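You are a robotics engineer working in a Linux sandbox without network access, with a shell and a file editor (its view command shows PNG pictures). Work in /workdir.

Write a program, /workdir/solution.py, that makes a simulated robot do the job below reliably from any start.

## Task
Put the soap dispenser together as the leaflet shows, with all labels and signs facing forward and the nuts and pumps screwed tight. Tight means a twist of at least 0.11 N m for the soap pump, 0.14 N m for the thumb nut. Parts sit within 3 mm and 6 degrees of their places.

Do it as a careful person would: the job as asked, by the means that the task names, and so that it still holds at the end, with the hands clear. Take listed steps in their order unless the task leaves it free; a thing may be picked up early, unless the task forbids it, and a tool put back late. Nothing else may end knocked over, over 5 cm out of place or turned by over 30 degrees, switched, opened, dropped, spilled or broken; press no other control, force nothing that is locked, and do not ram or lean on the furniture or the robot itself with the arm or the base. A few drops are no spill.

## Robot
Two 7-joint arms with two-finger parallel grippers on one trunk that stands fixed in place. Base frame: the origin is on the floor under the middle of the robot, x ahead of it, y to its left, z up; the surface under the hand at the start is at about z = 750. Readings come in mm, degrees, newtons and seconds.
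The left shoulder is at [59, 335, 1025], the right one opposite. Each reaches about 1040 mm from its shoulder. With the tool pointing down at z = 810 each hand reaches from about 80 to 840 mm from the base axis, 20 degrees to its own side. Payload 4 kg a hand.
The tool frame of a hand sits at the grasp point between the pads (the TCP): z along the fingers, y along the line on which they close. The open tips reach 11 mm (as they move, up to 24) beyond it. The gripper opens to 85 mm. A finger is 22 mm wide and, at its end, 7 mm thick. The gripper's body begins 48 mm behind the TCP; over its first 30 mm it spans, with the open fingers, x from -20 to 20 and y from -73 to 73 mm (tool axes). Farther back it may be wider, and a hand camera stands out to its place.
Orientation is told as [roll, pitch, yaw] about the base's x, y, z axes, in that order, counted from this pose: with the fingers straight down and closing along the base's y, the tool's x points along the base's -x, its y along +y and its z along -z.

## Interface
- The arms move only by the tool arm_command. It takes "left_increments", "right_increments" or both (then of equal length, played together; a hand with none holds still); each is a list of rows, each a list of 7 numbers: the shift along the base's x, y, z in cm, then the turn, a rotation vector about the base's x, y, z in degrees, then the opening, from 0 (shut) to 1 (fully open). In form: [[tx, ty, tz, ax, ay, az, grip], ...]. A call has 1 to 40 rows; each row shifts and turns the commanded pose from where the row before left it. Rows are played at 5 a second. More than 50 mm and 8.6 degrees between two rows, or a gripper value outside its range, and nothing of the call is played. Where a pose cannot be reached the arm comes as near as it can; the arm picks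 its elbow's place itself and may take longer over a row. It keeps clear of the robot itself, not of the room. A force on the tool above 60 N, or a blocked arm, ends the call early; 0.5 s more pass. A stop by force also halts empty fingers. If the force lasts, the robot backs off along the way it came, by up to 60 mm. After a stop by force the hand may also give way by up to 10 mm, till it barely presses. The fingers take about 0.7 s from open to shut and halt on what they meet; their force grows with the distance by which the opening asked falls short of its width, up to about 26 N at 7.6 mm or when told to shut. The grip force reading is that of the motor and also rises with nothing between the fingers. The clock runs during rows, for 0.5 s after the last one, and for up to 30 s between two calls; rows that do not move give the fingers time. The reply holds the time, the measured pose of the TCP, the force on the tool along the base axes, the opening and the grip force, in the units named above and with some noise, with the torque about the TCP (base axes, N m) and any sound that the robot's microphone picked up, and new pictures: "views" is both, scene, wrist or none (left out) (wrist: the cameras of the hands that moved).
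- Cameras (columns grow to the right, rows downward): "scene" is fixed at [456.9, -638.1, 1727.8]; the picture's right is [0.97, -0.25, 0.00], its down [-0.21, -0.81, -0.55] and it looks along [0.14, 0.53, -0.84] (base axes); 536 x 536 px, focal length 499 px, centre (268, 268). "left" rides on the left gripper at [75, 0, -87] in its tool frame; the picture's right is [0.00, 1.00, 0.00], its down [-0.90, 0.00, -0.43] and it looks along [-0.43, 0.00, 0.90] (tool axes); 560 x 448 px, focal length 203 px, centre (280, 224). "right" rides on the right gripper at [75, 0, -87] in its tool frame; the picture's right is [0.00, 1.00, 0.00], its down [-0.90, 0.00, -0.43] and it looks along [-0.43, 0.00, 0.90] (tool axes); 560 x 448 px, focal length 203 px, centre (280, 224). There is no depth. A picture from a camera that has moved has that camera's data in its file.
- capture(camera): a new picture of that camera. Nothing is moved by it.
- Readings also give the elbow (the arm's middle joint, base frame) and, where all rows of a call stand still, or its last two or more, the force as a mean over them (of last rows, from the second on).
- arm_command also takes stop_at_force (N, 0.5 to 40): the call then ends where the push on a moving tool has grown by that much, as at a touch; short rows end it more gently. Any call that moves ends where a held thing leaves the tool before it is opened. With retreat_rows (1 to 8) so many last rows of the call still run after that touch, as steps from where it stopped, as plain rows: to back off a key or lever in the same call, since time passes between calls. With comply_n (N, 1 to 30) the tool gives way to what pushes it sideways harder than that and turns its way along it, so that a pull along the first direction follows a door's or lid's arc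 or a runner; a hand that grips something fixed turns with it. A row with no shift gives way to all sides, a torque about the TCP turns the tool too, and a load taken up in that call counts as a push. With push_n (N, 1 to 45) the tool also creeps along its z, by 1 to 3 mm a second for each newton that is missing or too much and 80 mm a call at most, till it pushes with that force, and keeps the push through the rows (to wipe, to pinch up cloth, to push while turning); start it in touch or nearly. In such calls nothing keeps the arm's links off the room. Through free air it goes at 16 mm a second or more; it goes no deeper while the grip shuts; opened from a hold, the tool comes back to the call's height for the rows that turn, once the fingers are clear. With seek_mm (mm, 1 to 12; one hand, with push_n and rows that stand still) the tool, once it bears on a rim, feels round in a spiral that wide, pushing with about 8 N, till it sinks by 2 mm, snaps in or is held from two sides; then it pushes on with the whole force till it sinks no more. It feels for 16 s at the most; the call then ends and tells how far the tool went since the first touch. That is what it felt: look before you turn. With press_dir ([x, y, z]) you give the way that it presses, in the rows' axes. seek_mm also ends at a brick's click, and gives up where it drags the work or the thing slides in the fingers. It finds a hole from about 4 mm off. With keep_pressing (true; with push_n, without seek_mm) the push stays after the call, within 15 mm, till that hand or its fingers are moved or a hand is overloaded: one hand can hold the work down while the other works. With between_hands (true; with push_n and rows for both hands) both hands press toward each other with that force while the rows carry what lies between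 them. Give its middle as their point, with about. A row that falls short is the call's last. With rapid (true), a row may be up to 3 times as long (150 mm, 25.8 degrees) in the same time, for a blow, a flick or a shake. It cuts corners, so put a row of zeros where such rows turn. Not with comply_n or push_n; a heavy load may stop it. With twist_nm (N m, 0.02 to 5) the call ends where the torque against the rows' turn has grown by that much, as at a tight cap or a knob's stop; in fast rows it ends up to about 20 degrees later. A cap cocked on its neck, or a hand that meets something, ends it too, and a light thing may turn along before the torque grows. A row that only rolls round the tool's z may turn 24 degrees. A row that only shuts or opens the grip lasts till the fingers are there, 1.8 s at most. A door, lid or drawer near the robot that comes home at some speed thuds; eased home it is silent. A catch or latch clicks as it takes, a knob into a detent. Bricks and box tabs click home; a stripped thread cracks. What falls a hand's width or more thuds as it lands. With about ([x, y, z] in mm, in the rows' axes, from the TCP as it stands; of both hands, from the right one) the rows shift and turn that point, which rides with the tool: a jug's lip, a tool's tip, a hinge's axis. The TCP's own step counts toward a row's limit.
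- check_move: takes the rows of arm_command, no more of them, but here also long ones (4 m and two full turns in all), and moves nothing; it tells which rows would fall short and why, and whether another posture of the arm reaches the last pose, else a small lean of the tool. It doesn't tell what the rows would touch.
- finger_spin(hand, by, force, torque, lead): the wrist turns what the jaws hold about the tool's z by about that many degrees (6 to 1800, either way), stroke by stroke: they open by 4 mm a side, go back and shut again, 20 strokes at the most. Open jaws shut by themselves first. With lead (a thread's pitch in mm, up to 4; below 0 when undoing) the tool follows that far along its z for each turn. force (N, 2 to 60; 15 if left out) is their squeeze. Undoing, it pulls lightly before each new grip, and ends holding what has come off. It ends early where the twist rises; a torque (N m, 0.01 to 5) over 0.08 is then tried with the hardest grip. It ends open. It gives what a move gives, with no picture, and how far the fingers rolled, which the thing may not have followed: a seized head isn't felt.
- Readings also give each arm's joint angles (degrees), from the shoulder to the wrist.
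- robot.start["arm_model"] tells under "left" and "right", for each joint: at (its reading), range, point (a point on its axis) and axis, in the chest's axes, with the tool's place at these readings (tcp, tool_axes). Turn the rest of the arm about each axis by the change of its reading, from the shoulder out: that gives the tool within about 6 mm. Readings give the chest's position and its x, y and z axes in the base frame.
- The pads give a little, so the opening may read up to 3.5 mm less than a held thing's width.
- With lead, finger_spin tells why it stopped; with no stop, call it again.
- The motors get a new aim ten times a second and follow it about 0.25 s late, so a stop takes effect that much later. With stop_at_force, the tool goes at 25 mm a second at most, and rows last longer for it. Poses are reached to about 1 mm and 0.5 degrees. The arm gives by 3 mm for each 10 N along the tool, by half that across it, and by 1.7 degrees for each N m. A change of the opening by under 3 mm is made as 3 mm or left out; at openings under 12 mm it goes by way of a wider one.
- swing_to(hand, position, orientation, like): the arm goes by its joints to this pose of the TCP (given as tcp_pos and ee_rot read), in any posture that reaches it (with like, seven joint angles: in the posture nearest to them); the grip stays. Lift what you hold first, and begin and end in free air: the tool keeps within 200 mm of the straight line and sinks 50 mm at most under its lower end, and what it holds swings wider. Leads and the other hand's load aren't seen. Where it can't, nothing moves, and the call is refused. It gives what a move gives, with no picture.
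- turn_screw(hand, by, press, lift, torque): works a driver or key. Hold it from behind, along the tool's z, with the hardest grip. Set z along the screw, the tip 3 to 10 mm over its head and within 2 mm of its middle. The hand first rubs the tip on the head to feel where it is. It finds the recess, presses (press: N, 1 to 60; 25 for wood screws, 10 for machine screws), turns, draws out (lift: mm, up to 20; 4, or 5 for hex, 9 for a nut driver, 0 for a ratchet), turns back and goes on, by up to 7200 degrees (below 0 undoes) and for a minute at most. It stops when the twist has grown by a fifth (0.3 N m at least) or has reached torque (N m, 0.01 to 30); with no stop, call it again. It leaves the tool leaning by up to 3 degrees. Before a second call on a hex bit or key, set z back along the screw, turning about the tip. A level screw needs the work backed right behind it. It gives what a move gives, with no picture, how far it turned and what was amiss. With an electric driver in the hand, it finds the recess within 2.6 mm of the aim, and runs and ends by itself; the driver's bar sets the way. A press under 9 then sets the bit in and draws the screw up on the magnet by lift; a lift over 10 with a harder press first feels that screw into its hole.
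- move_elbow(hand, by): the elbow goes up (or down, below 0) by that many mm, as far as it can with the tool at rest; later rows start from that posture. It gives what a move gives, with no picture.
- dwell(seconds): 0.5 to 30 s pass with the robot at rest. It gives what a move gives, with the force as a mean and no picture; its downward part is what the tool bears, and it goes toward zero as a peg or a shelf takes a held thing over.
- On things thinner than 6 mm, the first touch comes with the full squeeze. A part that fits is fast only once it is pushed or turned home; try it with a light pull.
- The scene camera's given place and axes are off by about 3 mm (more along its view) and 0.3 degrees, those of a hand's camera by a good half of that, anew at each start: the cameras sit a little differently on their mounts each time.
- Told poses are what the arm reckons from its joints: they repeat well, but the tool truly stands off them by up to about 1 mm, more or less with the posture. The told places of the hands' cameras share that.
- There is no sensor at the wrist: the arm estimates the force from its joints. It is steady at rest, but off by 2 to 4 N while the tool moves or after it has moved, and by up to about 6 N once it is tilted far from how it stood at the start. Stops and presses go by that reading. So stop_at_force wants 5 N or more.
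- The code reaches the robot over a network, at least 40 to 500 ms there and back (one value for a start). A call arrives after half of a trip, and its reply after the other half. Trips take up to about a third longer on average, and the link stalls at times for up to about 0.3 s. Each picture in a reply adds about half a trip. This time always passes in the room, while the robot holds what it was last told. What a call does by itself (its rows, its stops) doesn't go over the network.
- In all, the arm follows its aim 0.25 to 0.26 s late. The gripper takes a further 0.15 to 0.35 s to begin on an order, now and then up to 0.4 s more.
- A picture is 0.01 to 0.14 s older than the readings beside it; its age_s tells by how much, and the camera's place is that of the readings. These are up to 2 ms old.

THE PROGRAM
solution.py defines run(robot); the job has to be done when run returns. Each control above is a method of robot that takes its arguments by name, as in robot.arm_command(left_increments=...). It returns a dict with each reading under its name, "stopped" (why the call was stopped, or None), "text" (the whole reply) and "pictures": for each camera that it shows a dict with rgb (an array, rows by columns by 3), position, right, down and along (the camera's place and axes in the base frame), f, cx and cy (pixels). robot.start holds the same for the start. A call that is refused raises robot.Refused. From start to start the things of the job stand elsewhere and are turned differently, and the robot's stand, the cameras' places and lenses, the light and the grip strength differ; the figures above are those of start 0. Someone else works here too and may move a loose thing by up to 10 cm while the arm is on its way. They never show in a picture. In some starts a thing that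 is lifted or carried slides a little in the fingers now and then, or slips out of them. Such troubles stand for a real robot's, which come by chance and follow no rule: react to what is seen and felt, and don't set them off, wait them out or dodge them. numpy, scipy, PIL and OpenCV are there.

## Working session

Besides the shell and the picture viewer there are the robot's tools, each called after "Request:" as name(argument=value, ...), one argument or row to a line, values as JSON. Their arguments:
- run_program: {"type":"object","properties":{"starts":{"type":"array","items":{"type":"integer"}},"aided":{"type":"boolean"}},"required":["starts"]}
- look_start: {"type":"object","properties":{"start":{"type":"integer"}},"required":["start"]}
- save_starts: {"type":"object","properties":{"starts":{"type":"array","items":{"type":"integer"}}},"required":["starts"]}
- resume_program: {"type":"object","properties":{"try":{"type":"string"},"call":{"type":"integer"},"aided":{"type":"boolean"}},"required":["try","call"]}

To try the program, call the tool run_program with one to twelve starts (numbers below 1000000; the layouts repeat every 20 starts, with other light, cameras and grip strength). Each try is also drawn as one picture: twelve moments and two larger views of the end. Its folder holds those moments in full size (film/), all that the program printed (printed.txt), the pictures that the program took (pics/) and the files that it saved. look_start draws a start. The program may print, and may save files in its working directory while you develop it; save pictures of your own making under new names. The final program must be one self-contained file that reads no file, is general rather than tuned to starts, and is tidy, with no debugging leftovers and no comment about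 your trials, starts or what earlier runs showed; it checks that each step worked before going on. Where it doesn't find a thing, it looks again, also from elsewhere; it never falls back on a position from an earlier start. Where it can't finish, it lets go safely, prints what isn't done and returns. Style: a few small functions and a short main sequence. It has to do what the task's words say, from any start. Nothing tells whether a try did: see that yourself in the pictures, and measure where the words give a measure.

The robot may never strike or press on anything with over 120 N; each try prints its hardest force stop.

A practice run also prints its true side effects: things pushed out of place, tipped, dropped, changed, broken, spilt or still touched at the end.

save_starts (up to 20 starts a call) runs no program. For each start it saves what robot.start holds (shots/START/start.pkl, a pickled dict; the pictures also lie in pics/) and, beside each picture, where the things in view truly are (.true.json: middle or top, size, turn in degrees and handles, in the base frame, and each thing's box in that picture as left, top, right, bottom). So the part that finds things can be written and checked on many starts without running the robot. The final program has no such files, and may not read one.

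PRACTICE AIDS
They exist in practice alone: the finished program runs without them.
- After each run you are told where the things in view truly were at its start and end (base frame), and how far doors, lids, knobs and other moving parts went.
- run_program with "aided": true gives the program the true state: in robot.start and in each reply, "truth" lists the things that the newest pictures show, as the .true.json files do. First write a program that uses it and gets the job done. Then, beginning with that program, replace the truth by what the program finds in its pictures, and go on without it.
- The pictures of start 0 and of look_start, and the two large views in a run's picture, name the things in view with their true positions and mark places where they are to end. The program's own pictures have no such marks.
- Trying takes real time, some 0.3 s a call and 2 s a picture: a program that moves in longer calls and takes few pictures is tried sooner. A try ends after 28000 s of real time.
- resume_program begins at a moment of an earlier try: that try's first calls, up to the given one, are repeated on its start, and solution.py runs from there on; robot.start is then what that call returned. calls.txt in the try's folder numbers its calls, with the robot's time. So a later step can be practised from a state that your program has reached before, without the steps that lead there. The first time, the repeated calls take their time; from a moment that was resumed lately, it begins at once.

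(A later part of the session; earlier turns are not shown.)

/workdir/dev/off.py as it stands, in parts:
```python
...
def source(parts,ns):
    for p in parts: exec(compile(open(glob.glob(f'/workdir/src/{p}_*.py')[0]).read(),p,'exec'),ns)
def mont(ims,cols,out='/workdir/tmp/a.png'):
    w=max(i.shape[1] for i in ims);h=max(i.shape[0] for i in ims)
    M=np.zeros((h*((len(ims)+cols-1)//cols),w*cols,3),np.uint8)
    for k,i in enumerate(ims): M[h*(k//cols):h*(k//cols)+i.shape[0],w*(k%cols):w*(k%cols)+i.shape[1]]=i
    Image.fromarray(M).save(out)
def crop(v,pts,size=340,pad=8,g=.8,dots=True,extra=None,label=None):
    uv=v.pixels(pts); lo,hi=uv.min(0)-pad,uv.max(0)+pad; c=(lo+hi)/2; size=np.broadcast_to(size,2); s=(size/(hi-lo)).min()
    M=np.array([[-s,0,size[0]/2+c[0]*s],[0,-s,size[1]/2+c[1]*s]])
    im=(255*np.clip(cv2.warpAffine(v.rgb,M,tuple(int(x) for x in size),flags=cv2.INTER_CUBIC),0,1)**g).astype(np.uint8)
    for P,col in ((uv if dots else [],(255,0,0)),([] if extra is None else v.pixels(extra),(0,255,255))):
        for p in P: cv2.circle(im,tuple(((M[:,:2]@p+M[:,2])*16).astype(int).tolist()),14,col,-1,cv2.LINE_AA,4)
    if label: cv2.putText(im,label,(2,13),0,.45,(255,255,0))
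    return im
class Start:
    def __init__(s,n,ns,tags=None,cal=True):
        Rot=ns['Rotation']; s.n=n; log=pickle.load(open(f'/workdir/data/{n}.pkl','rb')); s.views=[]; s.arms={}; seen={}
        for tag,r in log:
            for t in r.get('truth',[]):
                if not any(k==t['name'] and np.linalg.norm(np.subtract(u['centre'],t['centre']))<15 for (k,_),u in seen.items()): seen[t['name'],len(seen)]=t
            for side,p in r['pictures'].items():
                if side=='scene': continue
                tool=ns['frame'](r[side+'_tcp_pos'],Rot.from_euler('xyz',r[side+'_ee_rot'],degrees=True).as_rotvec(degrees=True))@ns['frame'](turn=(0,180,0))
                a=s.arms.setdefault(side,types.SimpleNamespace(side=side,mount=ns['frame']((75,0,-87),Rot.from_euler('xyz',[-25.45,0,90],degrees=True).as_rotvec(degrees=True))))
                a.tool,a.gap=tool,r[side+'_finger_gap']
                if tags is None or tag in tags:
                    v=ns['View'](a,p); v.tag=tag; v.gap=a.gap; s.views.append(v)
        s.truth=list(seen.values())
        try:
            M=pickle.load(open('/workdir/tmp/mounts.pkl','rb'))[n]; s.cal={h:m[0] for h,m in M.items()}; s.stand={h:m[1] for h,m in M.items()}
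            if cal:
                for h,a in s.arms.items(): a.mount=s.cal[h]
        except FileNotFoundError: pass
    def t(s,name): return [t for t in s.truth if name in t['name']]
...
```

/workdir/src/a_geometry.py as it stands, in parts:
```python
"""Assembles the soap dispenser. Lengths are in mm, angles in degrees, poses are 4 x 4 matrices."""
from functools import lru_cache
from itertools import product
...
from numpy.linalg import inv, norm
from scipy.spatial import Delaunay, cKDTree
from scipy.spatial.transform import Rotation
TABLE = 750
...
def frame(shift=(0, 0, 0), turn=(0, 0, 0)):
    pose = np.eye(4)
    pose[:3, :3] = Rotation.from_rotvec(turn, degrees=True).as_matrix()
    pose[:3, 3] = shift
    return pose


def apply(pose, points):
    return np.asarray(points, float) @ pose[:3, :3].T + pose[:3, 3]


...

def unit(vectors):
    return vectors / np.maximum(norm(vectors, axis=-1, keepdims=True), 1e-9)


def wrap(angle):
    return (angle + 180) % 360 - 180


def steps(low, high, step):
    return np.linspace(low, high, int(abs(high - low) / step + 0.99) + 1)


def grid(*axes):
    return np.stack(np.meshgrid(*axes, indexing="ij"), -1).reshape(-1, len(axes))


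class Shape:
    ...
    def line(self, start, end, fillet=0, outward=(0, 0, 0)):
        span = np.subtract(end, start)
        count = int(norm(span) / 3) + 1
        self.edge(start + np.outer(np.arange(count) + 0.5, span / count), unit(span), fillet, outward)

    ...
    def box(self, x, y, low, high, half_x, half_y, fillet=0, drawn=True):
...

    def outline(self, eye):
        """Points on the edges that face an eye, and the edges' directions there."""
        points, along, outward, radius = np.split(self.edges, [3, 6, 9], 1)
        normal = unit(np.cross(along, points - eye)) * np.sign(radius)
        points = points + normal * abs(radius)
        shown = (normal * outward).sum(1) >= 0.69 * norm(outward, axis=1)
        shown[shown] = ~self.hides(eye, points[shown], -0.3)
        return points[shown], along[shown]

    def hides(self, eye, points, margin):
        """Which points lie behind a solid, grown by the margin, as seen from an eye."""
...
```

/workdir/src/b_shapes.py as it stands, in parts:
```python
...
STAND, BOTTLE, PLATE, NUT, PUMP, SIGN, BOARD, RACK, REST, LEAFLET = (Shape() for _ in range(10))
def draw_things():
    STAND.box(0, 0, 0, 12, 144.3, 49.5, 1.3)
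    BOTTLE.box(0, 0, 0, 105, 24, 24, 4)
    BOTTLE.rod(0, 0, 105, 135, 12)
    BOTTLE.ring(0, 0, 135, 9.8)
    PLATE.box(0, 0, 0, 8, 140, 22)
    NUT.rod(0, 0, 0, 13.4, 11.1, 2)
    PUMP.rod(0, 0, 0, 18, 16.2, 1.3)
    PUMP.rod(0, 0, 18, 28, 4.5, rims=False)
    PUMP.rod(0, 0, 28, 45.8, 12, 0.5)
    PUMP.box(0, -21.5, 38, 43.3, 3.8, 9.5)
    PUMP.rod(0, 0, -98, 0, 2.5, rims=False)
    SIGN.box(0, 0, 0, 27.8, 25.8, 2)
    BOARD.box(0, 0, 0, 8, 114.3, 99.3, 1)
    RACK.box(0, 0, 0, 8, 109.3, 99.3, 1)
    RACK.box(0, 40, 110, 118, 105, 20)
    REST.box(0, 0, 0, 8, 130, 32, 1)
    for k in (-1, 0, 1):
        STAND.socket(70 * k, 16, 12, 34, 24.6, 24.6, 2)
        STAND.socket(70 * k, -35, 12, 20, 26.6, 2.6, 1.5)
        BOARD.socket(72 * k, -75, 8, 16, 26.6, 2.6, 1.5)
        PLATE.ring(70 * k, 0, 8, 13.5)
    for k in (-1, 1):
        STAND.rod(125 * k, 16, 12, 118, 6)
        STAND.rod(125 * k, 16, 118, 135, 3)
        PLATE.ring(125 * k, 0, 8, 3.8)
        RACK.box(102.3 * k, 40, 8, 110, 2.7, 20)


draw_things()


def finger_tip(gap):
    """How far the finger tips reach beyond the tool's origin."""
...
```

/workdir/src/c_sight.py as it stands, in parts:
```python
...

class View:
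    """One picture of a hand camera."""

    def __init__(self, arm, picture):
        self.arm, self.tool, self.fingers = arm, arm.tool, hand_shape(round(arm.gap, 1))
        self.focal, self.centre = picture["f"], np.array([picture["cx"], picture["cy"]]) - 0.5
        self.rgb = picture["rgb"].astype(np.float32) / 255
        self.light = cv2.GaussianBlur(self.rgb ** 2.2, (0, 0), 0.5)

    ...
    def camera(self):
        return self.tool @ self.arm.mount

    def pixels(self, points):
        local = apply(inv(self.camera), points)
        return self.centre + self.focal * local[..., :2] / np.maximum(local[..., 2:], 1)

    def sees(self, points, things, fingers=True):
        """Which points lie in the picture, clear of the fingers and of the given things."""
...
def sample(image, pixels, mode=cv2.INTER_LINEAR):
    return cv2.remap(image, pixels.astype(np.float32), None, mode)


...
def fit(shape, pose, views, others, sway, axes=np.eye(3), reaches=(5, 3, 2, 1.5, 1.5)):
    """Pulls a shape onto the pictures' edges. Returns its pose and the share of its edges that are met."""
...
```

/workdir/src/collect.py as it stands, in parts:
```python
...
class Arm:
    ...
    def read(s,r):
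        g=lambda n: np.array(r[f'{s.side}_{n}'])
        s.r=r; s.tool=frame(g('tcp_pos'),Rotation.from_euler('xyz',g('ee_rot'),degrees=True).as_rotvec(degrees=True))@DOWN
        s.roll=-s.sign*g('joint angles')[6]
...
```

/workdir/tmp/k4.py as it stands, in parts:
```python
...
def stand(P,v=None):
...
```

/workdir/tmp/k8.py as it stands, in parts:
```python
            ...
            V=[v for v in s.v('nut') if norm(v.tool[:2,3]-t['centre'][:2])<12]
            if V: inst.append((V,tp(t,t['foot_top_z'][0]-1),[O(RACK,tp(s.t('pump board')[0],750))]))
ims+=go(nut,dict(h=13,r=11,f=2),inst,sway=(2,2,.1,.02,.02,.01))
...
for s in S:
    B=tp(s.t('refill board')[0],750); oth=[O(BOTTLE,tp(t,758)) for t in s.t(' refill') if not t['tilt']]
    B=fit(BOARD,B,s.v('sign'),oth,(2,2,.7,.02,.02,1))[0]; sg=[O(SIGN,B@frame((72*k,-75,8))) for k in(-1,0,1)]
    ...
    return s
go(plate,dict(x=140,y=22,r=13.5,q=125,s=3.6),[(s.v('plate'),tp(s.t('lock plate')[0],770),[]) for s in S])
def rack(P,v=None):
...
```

View /workdir/tmp/a.png

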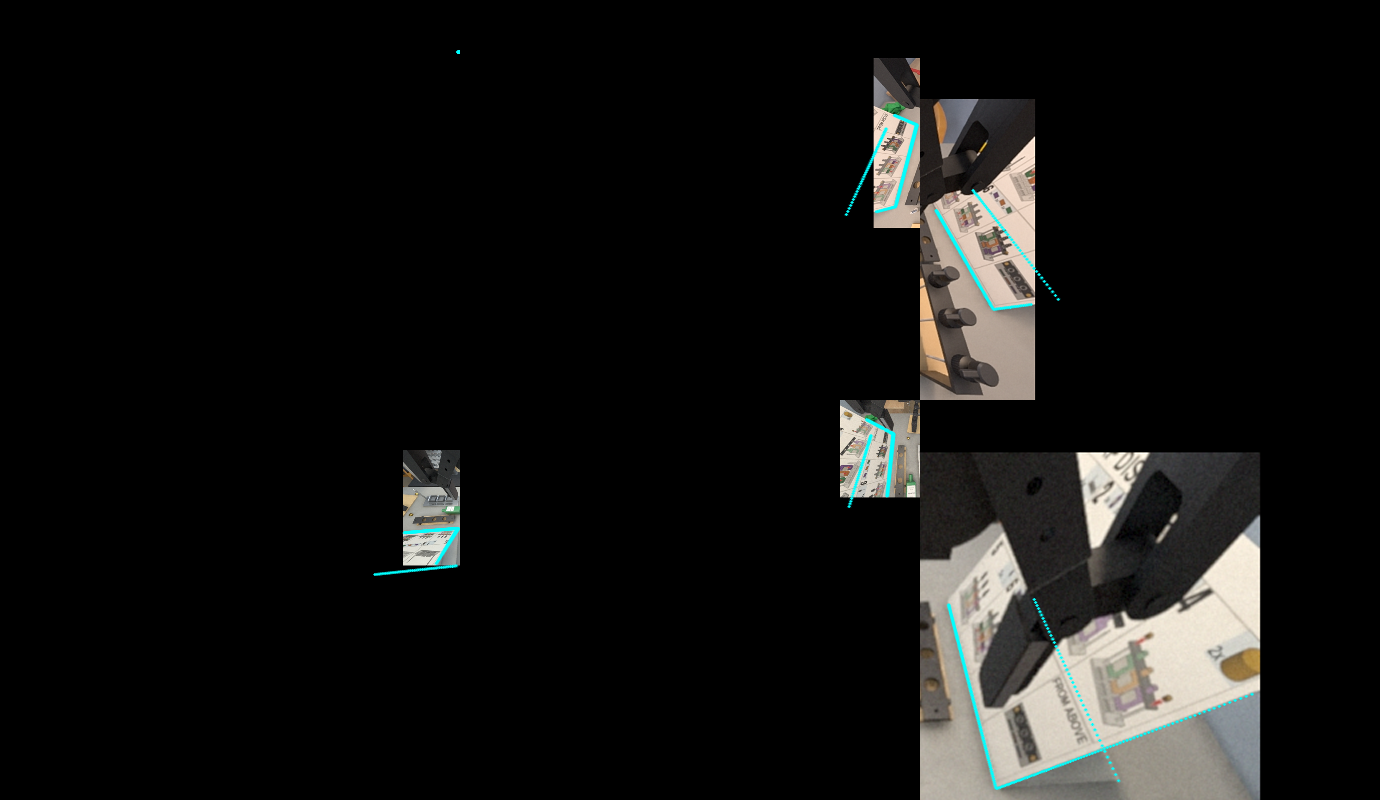

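View /workdir/tmp/b.png

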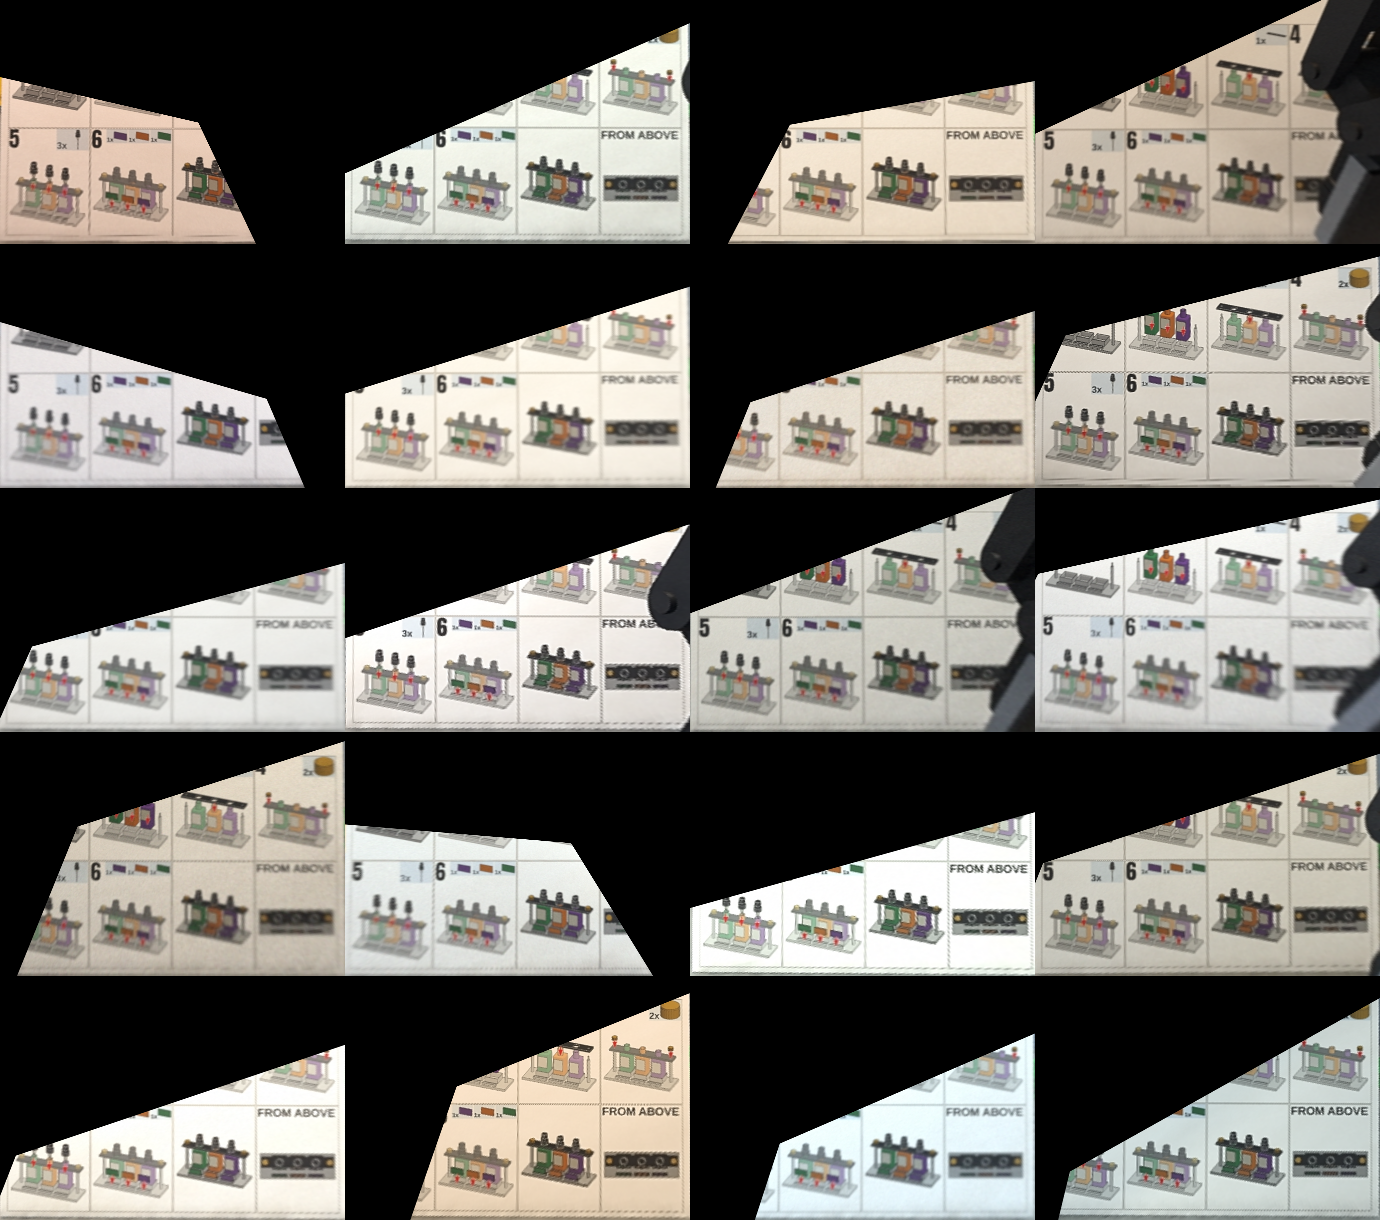

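```bash
cd /workdir; cat > tmp/k10.py <<'E'
import sys,os; sys.path.insert(0,'dev')
from off import *
ns=globals(); source('abc',ns)
tp=lambda t,z:frame((*t['centre'][:2],z),(0,0,t['yaw']))
O=lambda sh,p:types.SimpleNamespace(shape=sh,pose=p)
C={}
for n in range(20,40):
    s=Start(n,ns,['survey','calib','nut','bottle','sign'])
    th=[('stand',O(STAND,s.stand['left'])),('board',O(BOARD,tp(s.t('refill board')[0],750))),('rack',O(RACK,tp(s.t('pump board')[0],750))),('plate',O(PLATE,tp(s.t('lock plate')[0],770)))]
    th+=[(t['name'],O(BOTTLE,tp(t,t['foot_top_z'][0]))) for t in s.t(' refill') if not t['tilt']]+[(t['name'],O(SIGN,tp(t,758))) for t in s.t('sign')]+[('nut',O(NUT,tp(t,t['foot_top_z'][0]))) for t in s.t('nut') if not t['tilt']]
    for h in s.arms:
        tab=grid(steps(330,600,10),steps(-200,150,10),[750]); 
        w=np.median(np.concatenate([sample(v.rgb,v.pixels(tab[v.sees(tab,[])])[None])[0] for v in s.v('survey',h)]),0)
        if h=='left': print(n,w,end=' ')
        else: print(w,[round(float(np.median(sample(v.rgb,v.pixels(tab[v.sees(tab,[])])[None])[0])),2) for v in s.v('survey calib',h)])
        for v in s.v('survey calib nut bottle sign',h):
            for name,o in th:
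                if o.shape is BOTTLE: P=grid([-18,0,18],[-18,0,18],[15,30,98,103])
                elif o.shape is SIGN: P=grid(steps(-22,22,8),[0],[16,21,25])
                elif o.shape is NUT: P=grid([-5,0,5],[-5,0,5],[5,9])
                elif o.shape is BOARD: P=grid(steps(-100,100,50),steps(-60,80,50),[8])
                elif o.shape is PLATE: P=grid([-105,-35,35,105],[-12,12],[8])
                else: continue
                P=apply(o.pose,P); P=P[v.sees(P,[q for _,q in th if q is not o])]
                if len(P): C.setdefault(name,[]).append(sample(v.rgb,v.pixels(P)[None])[0]/w*w.mean())
ims=[]
for name,c in C.items():
    c=np.concatenate(c).astype(np.float32); hsv=cv2.cvtColor(c[None],cv2.COLOR_RGB2HSV)[0]
    print(name,len(c),'H',np.percentile(hsv[:,0],[2,10,50,90,98]),'S',np.percentile(hsv[:,1],[2,10,50,90,98]),'V',np.percentile(hsv[:,2],[2,10,50,90,98]))
    im=np.zeros((200,460,3),np.uint8)
    x=(((hsv[:,0]+20)%360 if 'sham' in name or 'body' in name else (hsv[:,0]*4.5))*460/360).astype(int).clip(0,459); im[(199*hsv[:,1]).astype(int).clip(0,199),x]=(255*c/c.max(1,keepdims=True)).astype(np.uint8)
    cv2.putText(im,name,(2,13),0,.5,(255,255,255)); ims.append(im)
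mont(ims,3)
E
time python3 tmp/k10.py
```

```text
[0.69 0.62 0.56] [0.63, 0.66, 0.56, 0.59, 0.58, 0.64]
20 [0.58 0.58 0.57] [0.63 0.64 0.61] [0.66, 0.63, 0.59, 0.57, 0.6, 0.6]
21 [0.51 0.52 0.49] [0.73 0.67 0.6 ] [0.67, 0.62, 0.71, 0.67, 0.63, 0.68]
22 [0.65 0.63 0.57] [0.56 0.51 0.45] [0.51, 0.47, 0.52, 0.52, 0.51, 0.54]
23 [0.62 0.59 0.51] [0.63 0.62 0.6 ] [0.63, 0.58, 0.63, 0.59, 0.53, 0.58]
24 [0.57 0.55 0.53] [0.76 0.74 0.7 ] [0.74, 0.72, 0.73, 0.67, 0.66, 0.75]
25 [0.65 0.66 0.64] [0.71 0.67 0.6 ] [0.63, 0.66, 0.7, 0.72, 0.69, 0.74]
26 [0.68 0.61 0.53] [0.61 0.6  0.56] [0.58, 0.57, 0.6, 0.55, 0.54, 0.59]
27 [0.57 0.59 0.57] [0.7  0.7  0.69] [0.72, 0.7, 0.68, 0.64, 0.64, 0.7]
28 [0.64 0.64 0.63] [0.62 0.61 0.59] [0.62, 0.63, 0.57, 0.65, 0.64, 0.69]
29 [0.76 0.75 0.71] [0.54 0.54 0.51] [0.59, 0.48, 0.53, 0.56, 0.61, 0.54]
30 [0.55 0.56 0.52] [0.63 0.63 0.62] [0.63, 0.61, 0.66, 0.59, 0.66, 0.65]
31 [0.63 0.61 0.58] [0.57 0.54 0.49] [0.53, 0.5, 0.56, 0.49, 0.53, 0.59]
32 [0.49 0.5  0.45] [0.67 0.69 0.69] [0.7, 0.67, 0.68, 0.57, 0.6, 0.62]
33 [0.7  0.68 0.66] [0.85 0.89 0.87] [0.86, 0.83, 0.92, 0.86, 0.72, 0.74]
34 [0.72 0.72 0.67] [0.55 0.54 0.47] [0.54, 0.46, 0.62, 0.58, 0.57, 0.62]
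35 [0.6  0.58 0.49] [0.76 0.75 0.71] [0.74, 0.72, 0.75, 0.68, 0.68, 0.66]
36 [0.73 0.69 0.64] [0.72 0.66 0.57] [0.61, 0.64, 0.65, 0.73, 0.64, 0.7]
37 [0.69 0.72 0.69] [0.65 0.7  0.69] [0.69, 0.64, 0.69, 0.68, 0.65, 0.67]
38 [0.68 0.7  0.69] [0.62 0.65 0.65] [0.62, 0.65, 0.64, 0.58, 0.59, 0.65]
39 [0.75 0.76 0.74] plate 1883 H [  7.5   26.72 237.9  318.7  351.89] S [0.01 0.02 0.05 0.1  0.13] V [0.22 0.25 0.32 0.44 0.52]
nut 5506 H [36.89 40.87 44.08 50.37 75.9 ] S [0.14 0.29 0.65 0.78 0.87] V [0.24 0.33 0.59 0.92 0.99]
board 2779 H [27.39 31.09 34.8  44.74 74.59] S [0.1  0.2  0.31 0.37 0.41] V [0.35 0.6  0.84 0.97 1.  ]
shampoo refill 5816 H [ 41.42  96.1  139.2  148.6  180.99] S [0.08 0.27 0.43 0.55 0.7 ] V [0.17 0.31 0.51 0.73 0.84]
shampoo sign 3960 H [ 80.84 105.38 130.33 148.   163.35] S [0.09 0.19 0.35 0.45 0.5 ] V [0.23 0.28 0.52 0.76 0.91]
conditioner sign 4724 H [21.12 25.18 27.91 32.1  38.55] S [0.15 0.37 0.59 0.81 0.87] V [0.4  0.5  0.75 0.95 0.99]
conditioner refill 4773 H [ 19.08  23.92  26.89  30.78 227.35] S [0.09 0.49 0.69 0.82 0.91] V [0.28 0.42 0.69 0.94 1.  ]
body wash refill 5638 H [221.13 263.74 272.63 309.43 337.57] S [0.06 0.25 0.44 0.55 0.68] V [0.18 0.31 0.56 0.81 0.91]
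body wash sign 3026 H [254.53 264.13 276.66 297.66 314.66] S [0.12 0.25 0.4  0.48 0.53] V [0.23 0.3  0.56 0.81 0.92]
real	0m4.805s
user	0m4.693s
sys	0m0.287s
```

View /workdir/tmp/a.png

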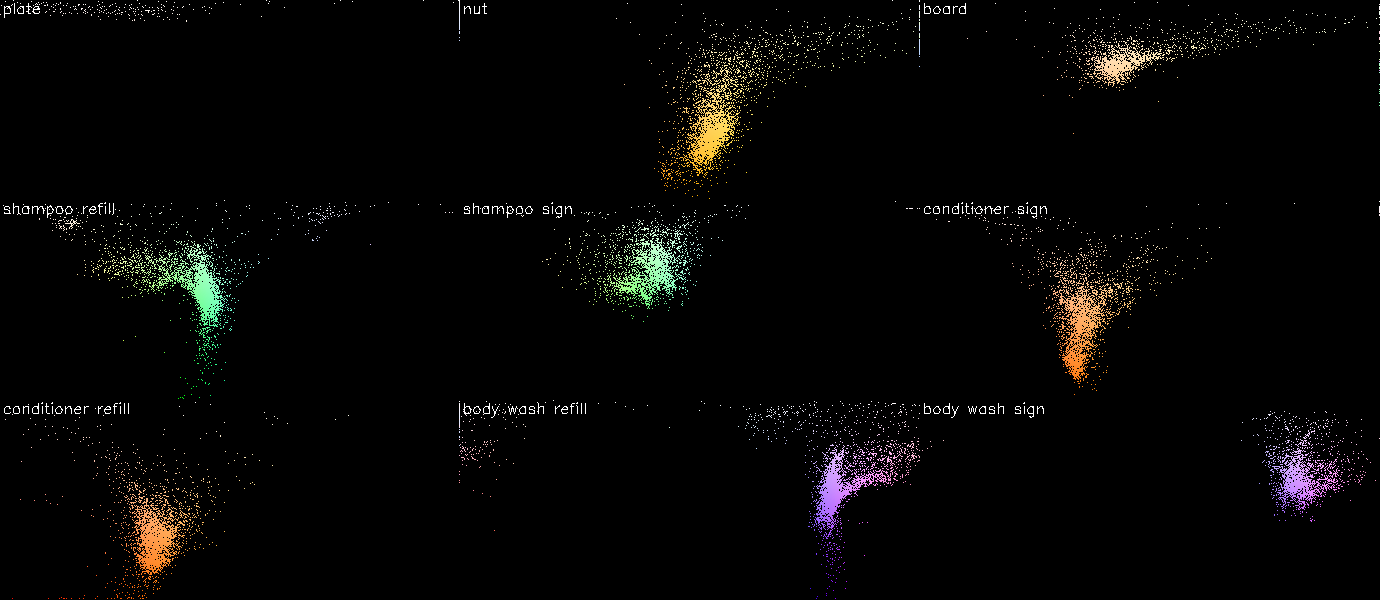

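```bash
cd /workdir; cat > tmp/k11.py <<'E'
import sys,os; sys.path.insert(0,'dev')
from off import *
ns=globals(); source('abc',ns)
ims=[]
for n in (20,30,32):
    s=Start(n,ns,['survey','calib','nut','pump'])
    for t in s.t('nut'):
        if not t['tilt']: continue
        c=np.array(t['centre']); print(n,t)
        V=sorted([v for v in s.views if v.arm.side=='right' and v.sees(c[None],[])[0]],key=lambda v:norm(v.camera[:3,3]-c))[:6]
        for v in V:
            d=v.camera[:3,3]-c
            ims.append(crop(v,c+grid([-11,11],[-11,11],[0]),230,pad=5,dots=False,label='%d d%.0f az%.0f el%.0f'%(n,norm(d),np.degrees(np.arctan2(d[1],d[0])),np.degrees(np.arcsin(d[2]/norm(d))))))
        ims+=[ims[-1]*0]*(6-len(V))
mont(ims,6)
E
python3 tmp/k11.py
```

```text
20 {'name': 'thumb nut', 'centre': [700.0, -515.0, 761.0], 'size': [22.0, 22.0, 15.0], 'yaw': 26.0, 'tilt': 86, 'foot_top_z': [746.0, 776.0]}
30 {'name': 'thumb nut', 'centre': [510.0, -285.0, 762.0], 'size': [22.0, 22.0, 15.0], 'yaw': 179.0, 'tilt': 27, 'foot_top_z': [750.0, 773.0]}
30 {'name': 'thumb nut', 'centre': [357.0, -281.0, 761.0], 'size': [22.0, 22.0, 15.0], 'yaw': -173.0, 'tilt': 86, 'foot_top_z': [746.0, 776.0]}
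32 {'name': 'thumb nut', 'centre': [285.0, -289.0, 761.0], 'size': [22.0, 22.0, 15.0], 'yaw': -94.0, 'tilt': 86, 'foot_top_z': [746.0, 776.0]}
```

View /workdir/tmp/a.png

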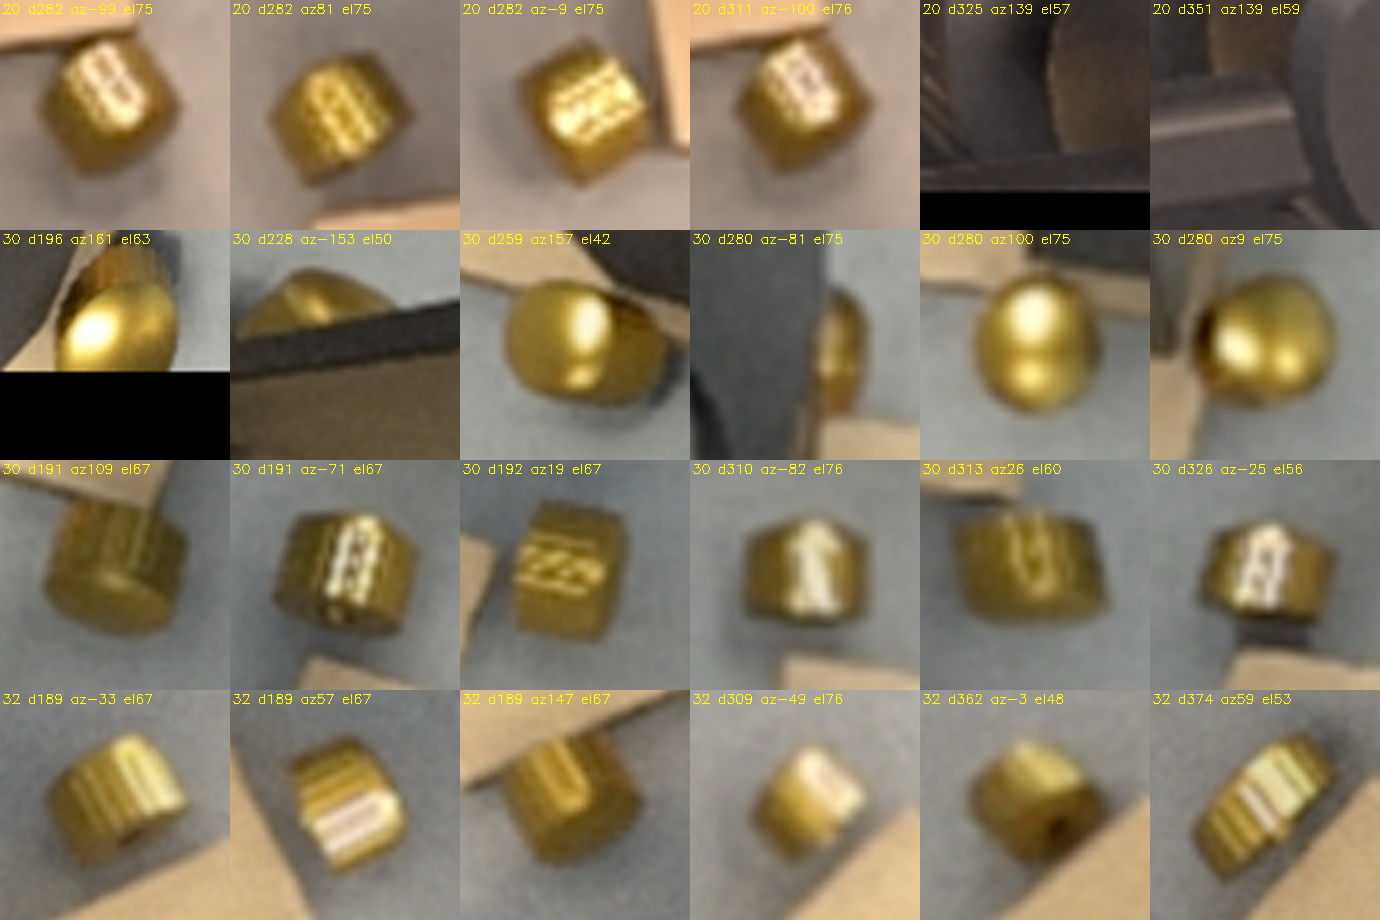

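```bash
cd /workdir; python3 - <<'E'
s=open('src/a_geometry.py').read()
s=s.replace('''    def outline(self, eye):''','''    def distance(self, points):
        """How far each point lies outside the solids; below zero inside them."""
        boxes = (abs(points[:, None] - self.boxes[:, :3]) - self.boxes[:, 3:]).max(2)
        sides = norm(points[:, None, :2] - self.rods[:, :2], axis=2) - self.rods[:, 3]
        return np.c_[boxes, np.maximum(sides, abs(points[:, 2:] - self.rods[:, 2]) - self.rods[:, 4])].min(1)

    def outline(self, eye):''')
s=s.replace('''def unit(vectors):''','''def spin(angle):
    return frame(turn=(0, 0, angle))


def unit(vectors):''')
open('src/a_geometry.py','w').write(s)
s=open('src/b_shapes.py').read()
s=s.replace('''        RACK.box(102.3 * k, 40, 8, 110, 2.7, 20)
''','''        RACK.box(102.3 * k, 40, 8, 110, 2.7, 20)
        LEAFLET.line((210 * k, -96.2, 5), (210 * k, 52, 262))
    for z in (5, 123, 262):
        LEAFLET.line((-210, 0.577 * z - 99, z), (210, 0.577 * z - 99, z))
    for z in range(0, 260, 20):
        LEAFLET.box(0, 0.577 * z - 81, z, z + 20, 209, 5, drawn=False)
''')
open('src/b_shapes.py','w').write(s)

s=open('src/c_sight.py').read()
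s=s.replace('''    def pixels(self, points):''','''    @cached_property
    def clear(self):
        """The pixels that do not show the gripper."""
        rows, columns = self.rgb.shape[:2]
        rays = (grid(np.arange(2, rows, 4), np.arange(2, columns, 4))[:, ::-1] - self.centre) / self.focal
        hidden = self.fingers.hides(MOUNT[:3, 3], apply(MOUNT, 300 * np.c_[rays, np.ones(len(rays))]), 4)
        return cv2.resize(np.float32(~hidden).reshape(len(range(2, rows, 4)), -1), (columns, rows))

    @cached_property
    def hsv(self):
        """Hue, saturation and brightness, with the table taken as white."""
        return cv2.cvtColor(cv2.GaussianBlur(self.rgb, (0, 0), 0.6) / self.arm.white, cv2.COLOR_RGB2HSV)

    def tint(self, colour):
        """How well each pixel suits a colour, from 0 to 1."""
        low, high = np.float32(colour)
        return np.clip((np.minimum(self.hsv - low, high - self.hsv) / np.float32((4, 0.1, 0.1))).min(2) + 0.5, 0, 1)

    def from_above(self, image, z):
        """A map of the table, right for whatever lies at the given height."""
        lens = np.array([[self.focal, 0, self.centre[0]], [0, self.focal, self.centre[1]], [0, 0, 1]])
        plane = np.array([[0, 2, CORNER[0] - 1], [2, 0, CORNER[1] - 1], [0, 0, z], [0, 0, 1]])
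        return cv2.warpPerspective(image, lens @ inv(self.camera)[:3] @ plane, (2 * CELLS[1], 2 * CELLS[0]),
                                   flags=cv2.WARP_INVERSE_MAP | cv2.INTER_LINEAR)

    def pixels(self, points):''')
s=s.replace('''class View:''','''MOUNT = frame((75, 0, -87)) @ spin(90) @ frame(turn=(-25.45, 0, 0))
CORNER, CELLS = np.array([120, -680]), (210, 340)


class View:''')
open('src/c_sight.py','w').write(s)
s=open('src/a_geometry.py').read()
s=s.replace("from functools import lru_cache","from functools import cached_property, lru_cache")
open('src/a_geometry.py','w').write(s)
s=open('dev/off.py').read()
s=s.replace("        s.truth=list(seen.values())\n","""        s.truth=list(seen.values())
        for h,a in s.arms.items():
            tab=ns['grid'](ns['steps'](330,600,10),ns['steps'](-200,150,10),[750]); V=s.v('survey',h)
            if V: a.white=np.median(np.concatenate([ns['sample'](v.rgb,v.pixels(tab[v.sees(tab,[])])[None])[0] for v in V]),0)
""",1)
open('dev/off.py','w').write(s)
E
cat > src/d_find.py <<'E'
# ---------------------------------------------------------------- finding

GREEN = ((88, 0.22, 0.15), (168, 2, 9))
ORANGE = ((12, 0.47, 0.3), (35, 2, 9))
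PURPLE = ((252, 0.2, 0.15), (340, 2, 9))
GOLD = ((36, 0.44, 0.2), (62, 2, 9))
BLACK = ((-9, -1, -1), (369, 0.35, 0.6))


def evidence(views, layers, z):
    """A map in 4 mm cells of what the views agree on at one height: a colour, or edges as complex squares."""
    total, count = 0, 0.7
    for view, layer in zip(views, layers or [None] * len(views)):
        if layer is None:
            across, along = np.gradient(view.from_above(np.log(view.light.mean(2) + 0.01), z))
            layer = (across + 1j * along) ** 2 / (across ** 2 + along ** 2 + 0.004)
        else:
            layer = view.from_above(layer, z)
        clear = cv2.erode(view.from_above(view.clear, z), np.ones((3, 3))) > 0.99
        total, count = total + clear * layer, count + np.float32(clear)
    return np.pad(gaussian_filter(total / count, 1.2 if layers else 1.6).reshape(CELLS[0], 2, -1, 2).mean((1, 3)), 64)


def template(shape, rest, coloured):
    """Points of a resting shape with what they should show: the colour inside and none outside, or level edges."""
    if coloured:
        cloud = apply(rest, shape.cloud)
        points = grid(*(np.arange(low - 12, high + 13, 2) for low, high in zip(cloud.min(0), cloud.max(0))))
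        points = np.random.default_rng(0).permutation(points[points[:, 2] > 3])[:20000]
        distance = shape.distance(apply(inv(rest), points))
        inside, outside = points[distance < -0.5][:60], points[abs(distance - 9) < 3][:60]
        return np.r_[inside, outside], np.r_[np.full(len(inside), 2.0), np.full(len(outside), -1.7)]
    points, along = shape.outline(apply(inv(rest), (0, -50, 500)))
    points, along = apply(rest, points), along @ rest[:3, :3].T
    level = np.random.default_rng(0).permutation(np.flatnonzero(abs(along[:, 2]) < 0.1))[:160]
    return points[level], -(along[level, 0] - 1j * along[level, 1]) ** 2


def sweep(shape, rest, yaws, views, colour, count):
    """Tries a resting shape all over the table and returns its likeliest poses."""
    points, weights = template(shape, rest, colour)
    levels, layers = np.round(points[:, 2] / 8) * 8, colour and [view.tint(colour) for view in views]
    maps = {z: evidence(views, layers, TABLE + points[levels == z, 2].mean()) for z in set(levels)}
    scores = np.zeros((len(yaws), *CELLS), np.float32)
    for score, yaw in zip(scores, yaws):
        cells = np.round(apply(spin(yaw), points)[:, :2] / 4).astype(int) + 64
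        turned = np.float32(weights) if colour else np.complex64(weights * np.exp(-2j * np.radians(yaw)))
        for (i, j), z, weight in zip(cells, levels, turned):
            score += (weight * maps[z][i:i + CELLS[0], j:j + CELLS[1]]).real
    for _ in range(count):
        k, i, j = np.unravel_index(scores.argmax(), scores.shape)
        yield frame((*(CORNER + (4 * i, 4 * j)), TABLE)) @ spin(yaws[k]) @ rest, scores[k, i, j] / len(points)
        scores[abs(wrap(np.array(yaws) - yaws[k])) < 50, max(i - 6, 0):i + 7, max(j - 6, 0):j + 7] = -np.inf
E
sed -i 's/from scipy.spatial import Delaunay, cKDTree/from scipy.ndimage import gaussian_filter/' src/a_geometry.py
cat > tmp/f1.py <<'E'
import sys,os,time; sys.path.insert(0,'dev')
from off import *
ns=globals(); source('abcd',ns)
for n in map(int,sys.argv[1:]):
    s=Start(n,ns,['survey'],cal=False); V=s.views; out=[str(n)]
    for name,sh,z,span in(('stand',STAND,0,360),('lock plate',PLATE,20,180),('pump board',RACK,0,360),('refill board',BOARD,0,360),('leaflet',LEAFLET,0,360)):
        t=s.t(name)[0]; t0=time.time(); o=f'\n  {name[:6]:6}'
        for P,sc in sweep(sh,frame((0,0,z)),range(0,span,3),V,None,3):
            Q,share=fit(sh,P,V,[],(9,9,.3,.02,.02,9),reaches=(6,5,3,2,2))
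            f=lambda P:'%4.0f %4.0f'%(norm(P[:2,3]-t['centre'][:2]),(np.degrees(np.arctan2(P[1,0],P[0,0]))-t['yaw']+span/2)%span-span/2)
            o+=f' | {sc:.2f} {f(P)} > {share:.2f} {f(Q)}'
        out.append(o+' %.1fs'%(time.time()-t0))
    print(*out,flush=True)
E
export OMP_NUM_THREADS=1 OPENBLAS_NUM_THREADS=1; (python3 tmp/f1.py 20 21 22 > tmp/o1 & python3 tmp/f1.py 30 31 32 > tmp/o2; wait); cat tmp/o1 tmp/o2
```

```text
20 
  stand  | 0.42    2   -1 > 0.66    2    0 | 0.28   72   -1 > 0.47   72    0 | 0.28   27 -178 > 0.36   27 -177 2.9s 
  lock p | 0.35    1    0 > 0.58    2    0 | 0.25   29    0 > 0.34   26    0 | 0.24   27    0 > 0.34   25    0 0.9s 
  pump b | 0.30    1    0 > 0.68    1   -0 | 0.26  292    0 > 0.20  291    1 | 0.25  257    0 > 0.19  258   -0 1.6s 
  refill | 0.43    1    0 > 0.60    2    0 | 0.32  298  -42 > 0.49  298  -42 | 0.32  149 -180 > 0.40  148 -180 1.7s 
  leafle | 0.32  481   -8 > 0.51  478   -8 | 0.32  455   -8 > 0.50  454   -8 | 0.31  445   -8 > 0.50  444   -8 1.6s
21 
  stand  | 0.39    2    1 > 0.70    2    0 | 0.27   69    1 > 0.42   71    0 | 0.27   30 -179 > 0.43   31 -180 2.7s 
  lock p | 0.33    3   -1 > 0.70    2   -0 | 0.27   71   -1 > 0.48   71   -0 | 0.24   52   -1 > 0.26   54    0 0.9s 
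  pump b | 0.30  334   12 > 0.31  334   13 | 0.28    3   -0 > 0.78    1    0 | 0.27  377   12 > 0.29  382   12 1.7s 
  refill | 0.42    2   -1 > 0.58    1   -0 | 0.32  335   -1 > 0.46  334   -1 | 0.30  150  179 > 0.39  150  180 1.7s 
  leafle | 0.26  425    5 > 0.32  425    5 | 0.26  431    5 > 0.31  430    5 | 0.25  424    5 > 0.34  424    5 1.6s
22 
  stand  | 0.36    3    1 > 0.66    1    1 | 0.27   30 -179 > 0.43   31 -179 | 0.25   73    1 > 0.47   70    1 2.8s 
  lock p | 0.37    1    0 > 0.77    0    0 | 0.25   27    0 > 0.52   26    0 | 0.25   29    0 > 0.51   26    0 0.9s 
  pump b | 0.29    4    2 > 0.66    1   -0 | 0.24  336   -4 > 0.27  337   -3 | 0.24  384   -4 > 0.25  385   -4 1.7s 
  refill | 0.41    1    0 > 0.51    1    0 | 0.34  147 -180 > 0.38  148 -180 | 0.29  345  168 > 0.45  346  168 1.7s 
  leafle | 0.27  471  -16 > 0.35  467  -16 | 0.27  504  -16 > 0.32  502  -16 | 0.27  461  -16 > 0.34  457  -16 1.7s
30 
  stand  | 0.37    1    2 > 0.69    1    0 | 0.26   32 -178 > 0.43   30 -180 | 0.25   73    2 > 0.44   70    1 2.9s 
  lock p | 0.39    2    1 > 0.74    0   -0 | 0.30   66    1 > 0.56   71   -0 | 0.29   30    1 > 0.49   27   -0 0.9s 
  pump b | 0.30    1    0 > 0.72    0   -0 | 0.25  306 -180 > 0.22  309  179 | 0.24  389   -3 > 0.30  392   -1 1.6s 
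  refill | 0.38    1    0 > 0.51    1    0 | 0.33  232 -180 > 0.39  230  180 | 0.31  272 -180 > 0.37  273 -180 1.7s 
  leafle | 0.30  419    0 > 0.30  420   -0 | 0.29  420    0 > 0.29  419    1 | 0.29  423    0 > 0.30  425    0 1.6s
31 
  stand  | 0.32    4   -0 > 0.63    3   -0 | 0.26   30 -180 > 0.41   28  179 | 0.23   75   -0 > 0.41   72   -0 2.7s 
  lock p | 0.37    3    0 > 0.58    2    0 | 0.28   25    0 > 0.36   22    0 | 0.26   57    0 > 0.38   62    0 1.0s 
  pump b | 0.33    1    1 > 0.51    2    1 | 0.25   32    1 > 0.35   34    0 | 0.23  413 -167 > 0.19  413 -169 1.7s 
  refill | 0.37    3    0 > 0.52    2    0 | 0.28  137   -3 > 0.27  133   -2 | 0.28  258  132 > 0.46  259  132 1.7s 
  leafle | 0.31  437  -13 > 0.08  439  -12 | 0.31  550  -13 > 0.11  554  -13 | 0.30  440  -13 > 0.08  442  -13 1.5s
32 
  stand  | 0.34    4   -1 > 0.54    2   -0 | 0.23   69    2 > 0.36   69    2 | 0.22   24 -178 > 0.32   24 -177 2.6s 
  lock p | 0.36    2    0 > 0.59    2   -0 | 0.28   27    0 > 0.39   24   -0 | 0.27   57    0 > 0.39   64   -0 0.9s 
  pump b | 0.32    3    0 > 0.60    2   -0 | 0.27  368 -174 > 0.19  366 -174 | 0.26  441 -174 > 0.17  443 -175 1.6s 
  refill | 0.46    4    0 > 0.47    4   -0 | 0.32  145 -180 > 0.29  143  180 | 0.30  289    0 > 0.34  286    0 1.7s 
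  leafle | 0.32  499   -4 > 0.13  503   -4 | 0.32  413   -4 > 0.15  411   -4 | 0.31  479   -4 > 0.13  480   -4 1.6s
```

```bash
cd /workdir; python3 - <<'E'
s=open('src/d_find.py').read()
s=s.replace('''    points, along = apply(rest, points), along @ rest[:3, :3].T
    level = np.random.default_rng(0).permutation(np.flatnonzero(abs(along[:, 2]) < 0.1))[:160]
    return points[level], -(along[level, 0] - 1j * along[level, 1]) ** 2
''','''    points, heading = apply(rest, points), along @ rest[:3, :3].T @ (1, -1j, 0)
    spread = shuffle(np.unique(np.c_[points // 5, abs(heading.real) > 0.7], axis=0, return_index=True)[1])
    chosen = np.r_[spread[abs(heading[spread].real) > 0.7][:80], spread[abs(heading[spread].imag) > 0.45][:60]]
    return points[chosen], -(heading[chosen] / abs(heading[chosen])) ** 2
''').replace("np.random.default_rng(0).permutation(points[","shuffle(points[").replace('''    if coloured:
''','''    shuffle = np.random.default_rng(0).permutation
    if coloured:
''')
open('src/d_find.py','w').write(s)
s=open('src/b_shapes.py').read()
s=s.replace('''        LEAFLET.line((210 * k, -96.2, 5), (210 * k, 52, 262))
    for z in (5, 123, 262):
''','''    for x in (-210, -101, 0, 101, 210):
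        LEAFLET.line((x, -96.2, 5), (x, -28, 123))
    for z in (5, 123):
''')
open('src/b_shapes.py','w').write(s)
E
export OMP_NUM_THREADS=1 OPENBLAS_NUM_THREADS=1; (python3 tmp/f1.py 20 21 22 > tmp/o1 & python3 tmp/f1.py 30 31 32 > tmp/o2; wait); cat tmp/o1 tmp/o2
cat > tmp/k12.py <<'E'
import sys,os; sys.path.insert(0,'dev')
from off import *
ns=globals(); source('abc',ns)
ims=[]
for n in (27,32):
    s=Start(n,ns,['survey','calib','plate']); t=s.t('leaflet')[0]
    P=frame((*t['centre'][:2],750),(0,0,t['yaw'])); u,z=np.meshgrid(np.arange(-230,230,1/3),np.arange(140,-10,-1/3))
    pts=apply(P,np.c_[u.ravel(),.577*z.ravel()-99,z.ravel()])
    v=max(s.views,key=lambda v:v.sees(pts[::50],[]).sum()*(abs(unit(v.camera[:3,3]-pts.mean(0))@P[:3,:3]@(0,-.89,.45))))
    im=(255*sample(v.rgb,v.pixels(pts).reshape(*u.shape,2))).astype(np.uint8)
    for x in(-210,-101,0,101,210): im[::8,3*(x+230)]=(255,0,0)
    for zz in(5,123): im[3*(140-zz),::8]=(255,0,0)
    ims.append(im)
mont(ims,1)
E
python3 tmp/k12.py
```

```text
20 
  stand  | 0.37    2    2 > 0.67    2    0 | 0.25   21  179 > 0.36   21  179 | 0.23   72   -1 > 0.47   72    0 2.5s 
  lock p | 0.32    1    0 > 0.58    2    0 | 0.20   29    0 > 0.34   26    0 | 0.19   48    3 > 0.20   48    3 0.8s 
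  pump b | 0.31    1    0 > 0.68    1   -0 | 0.20   96 -180 > 0.20   99  179 | 0.19  225    0 > 0.22  225   -0 1.4s 
  refill | 0.37    1    0 > 0.60    2    0 | 0.25  149 -180 > 0.40  148 -180 | 0.23  243  138 > 0.49  243  138 1.4s 
  leafle | 0.23    4    1 > 0.67    0    0 | 0.18  194 -179 > 0.47  186 -178 | 0.17  106   -2 > 0.52  105   -1 2.4s
21 
  stand  | 0.38    2    1 > 0.70    2    0 | 0.22   26  175 > 0.33   22  176 | 0.22   69    1 > 0.42   71    0 2.5s 
  lock p | 0.32    3   -1 > 0.70    2   -0 | 0.24   71   -1 > 0.48   71   -0 | 0.20   69   -1 > 0.51   69   -0 0.8s 
  pump b | 0.26    3   -0 > 0.78    1    0 | 0.22  334   12 > 0.29  333   12 | 0.20  397   15 > 0.27  397   14 1.4s 
  refill | 0.36    2   -1 > 0.58    1   -0 | 0.26  150  179 > 0.39  150  180 | 0.22  334   -1 > 0.48  334   -1 1.5s 
  leafle | 0.28    4   -1 > 0.71    3   -0 | 0.23  103   -1 > 0.54  102   -1 | 0.19  105    2 > 0.51  104   -0 2.3s
22 
  stand  | 0.34    1    1 > 0.67    1    1 | 0.25   22  175 > 0.35   19  175 | 0.21   74 -179 > 0.30   76 -180 2.5s 
  lock p | 0.36    1    0 > 0.77    0    0 | 0.22   67    0 > 0.59   70    0 | 0.21   69    0 > 0.57   70    0 0.9s 
  pump b | 0.30    2   -1 > 0.66    1   -0 | 0.17   32    2 > 0.35   35    0 | 0.17  485 -160 > 0.25  485 -160 1.4s 
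  refill | 0.33    1    0 > 0.51    1    0 | 0.23  151 -180 > 0.38  148 -180 | 0.20  348  168 > 0.46  346  168 1.4s 
  leafle | 0.29    3   -1 > 0.66    2   -0 | 0.22  104   -1 > 0.48  102   -0 | 0.17  103   -1 > 0.43  103   -0 2.2s
30 
  stand  | 0.34    1    2 > 0.69    1    0 | 0.25   24  176 > 0.35   23  177 | 0.22   69    2 > 0.44   69    1 2.4s 
  lock p | 0.35    2   -2 > 0.74    0   -0 | 0.27   70    1 > 0.56   71   -0 | 0.24   70   -2 > 0.54   69   -0 0.8s 
  pump b | 0.31    1    0 > 0.72    0   -0 | 0.18  393   -3 > 0.32  399   -1 | 0.18  249 -180 > 0.22  248 -180 1.4s 
  refill | 0.33    1    0 > 0.51    1    0 | 0.23  369 -177 > 0.54  369 -179 | 0.23  147 -180 > 0.36  146  180 1.4s 
  leafle | 0.33    1    0 > 0.74    1    0 | 0.24  103    0 > 0.60  103    0 | 0.22  101    0 > 0.51  102    0 2.3s
31 
  stand  | 0.31    4   -0 > 0.62    4   -0 | 0.23   30 -180 > 0.41   28  179 | 0.18   69   -0 > 0.41   71   -0 2.3s 
  lock p | 0.35    3    0 > 0.58    2    0 | 0.23   65    0 > 0.44   67    0 | 0.22   71    0 > 0.41   72   -0 0.8s 
  pump b | 0.30    1    1 > 0.51    2    1 | 0.17  409 -167 > 0.20  411 -167 | 0.17   29    1 > 0.41   24    0 1.4s 
  refill | 0.32    3    0 > 0.52    2    0 | 0.22  258  132 > 0.46  259  132 | 0.21  149 -180 > 0.35  149  180 1.4s 
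  leafle | 0.26    3   -1 > 0.55    2   -0 | 0.19  595  167 > 0.32  594  167 | 0.19  105   -1 > 0.47  105   -1 2.3s
32 
  stand  | 0.31    3   -1 > 0.56    1   -0 | 0.21   65    5 > 0.34   68    4 | 0.20   24  176 > 0.32   25  176 2.5s 
  lock p | 0.36    2    0 > 0.59    2   -0 | 0.24   67    0 > 0.43   69   -0 | 0.23   69    0 > 0.42   71   -0 0.8s 
  pump b | 0.31    1    0 > 0.60    2   -0 | 0.20  253 -174 > 0.16  250 -172 | 0.20  388 -174 > 0.21  391 -174 1.5s 
  refill | 0.37    4    0 > 0.47    4   -0 | 0.26  149 -180 > 0.32  147  179 | 0.21  310    0 > 0.40  312   -1 1.4s 
  leafle | 0.27    1   -1 > 0.58    1   -0 | 0.20  103   -1 > 0.43  102   -1 | 0.18  554  176 > 0.23  550  177 2.3s
```

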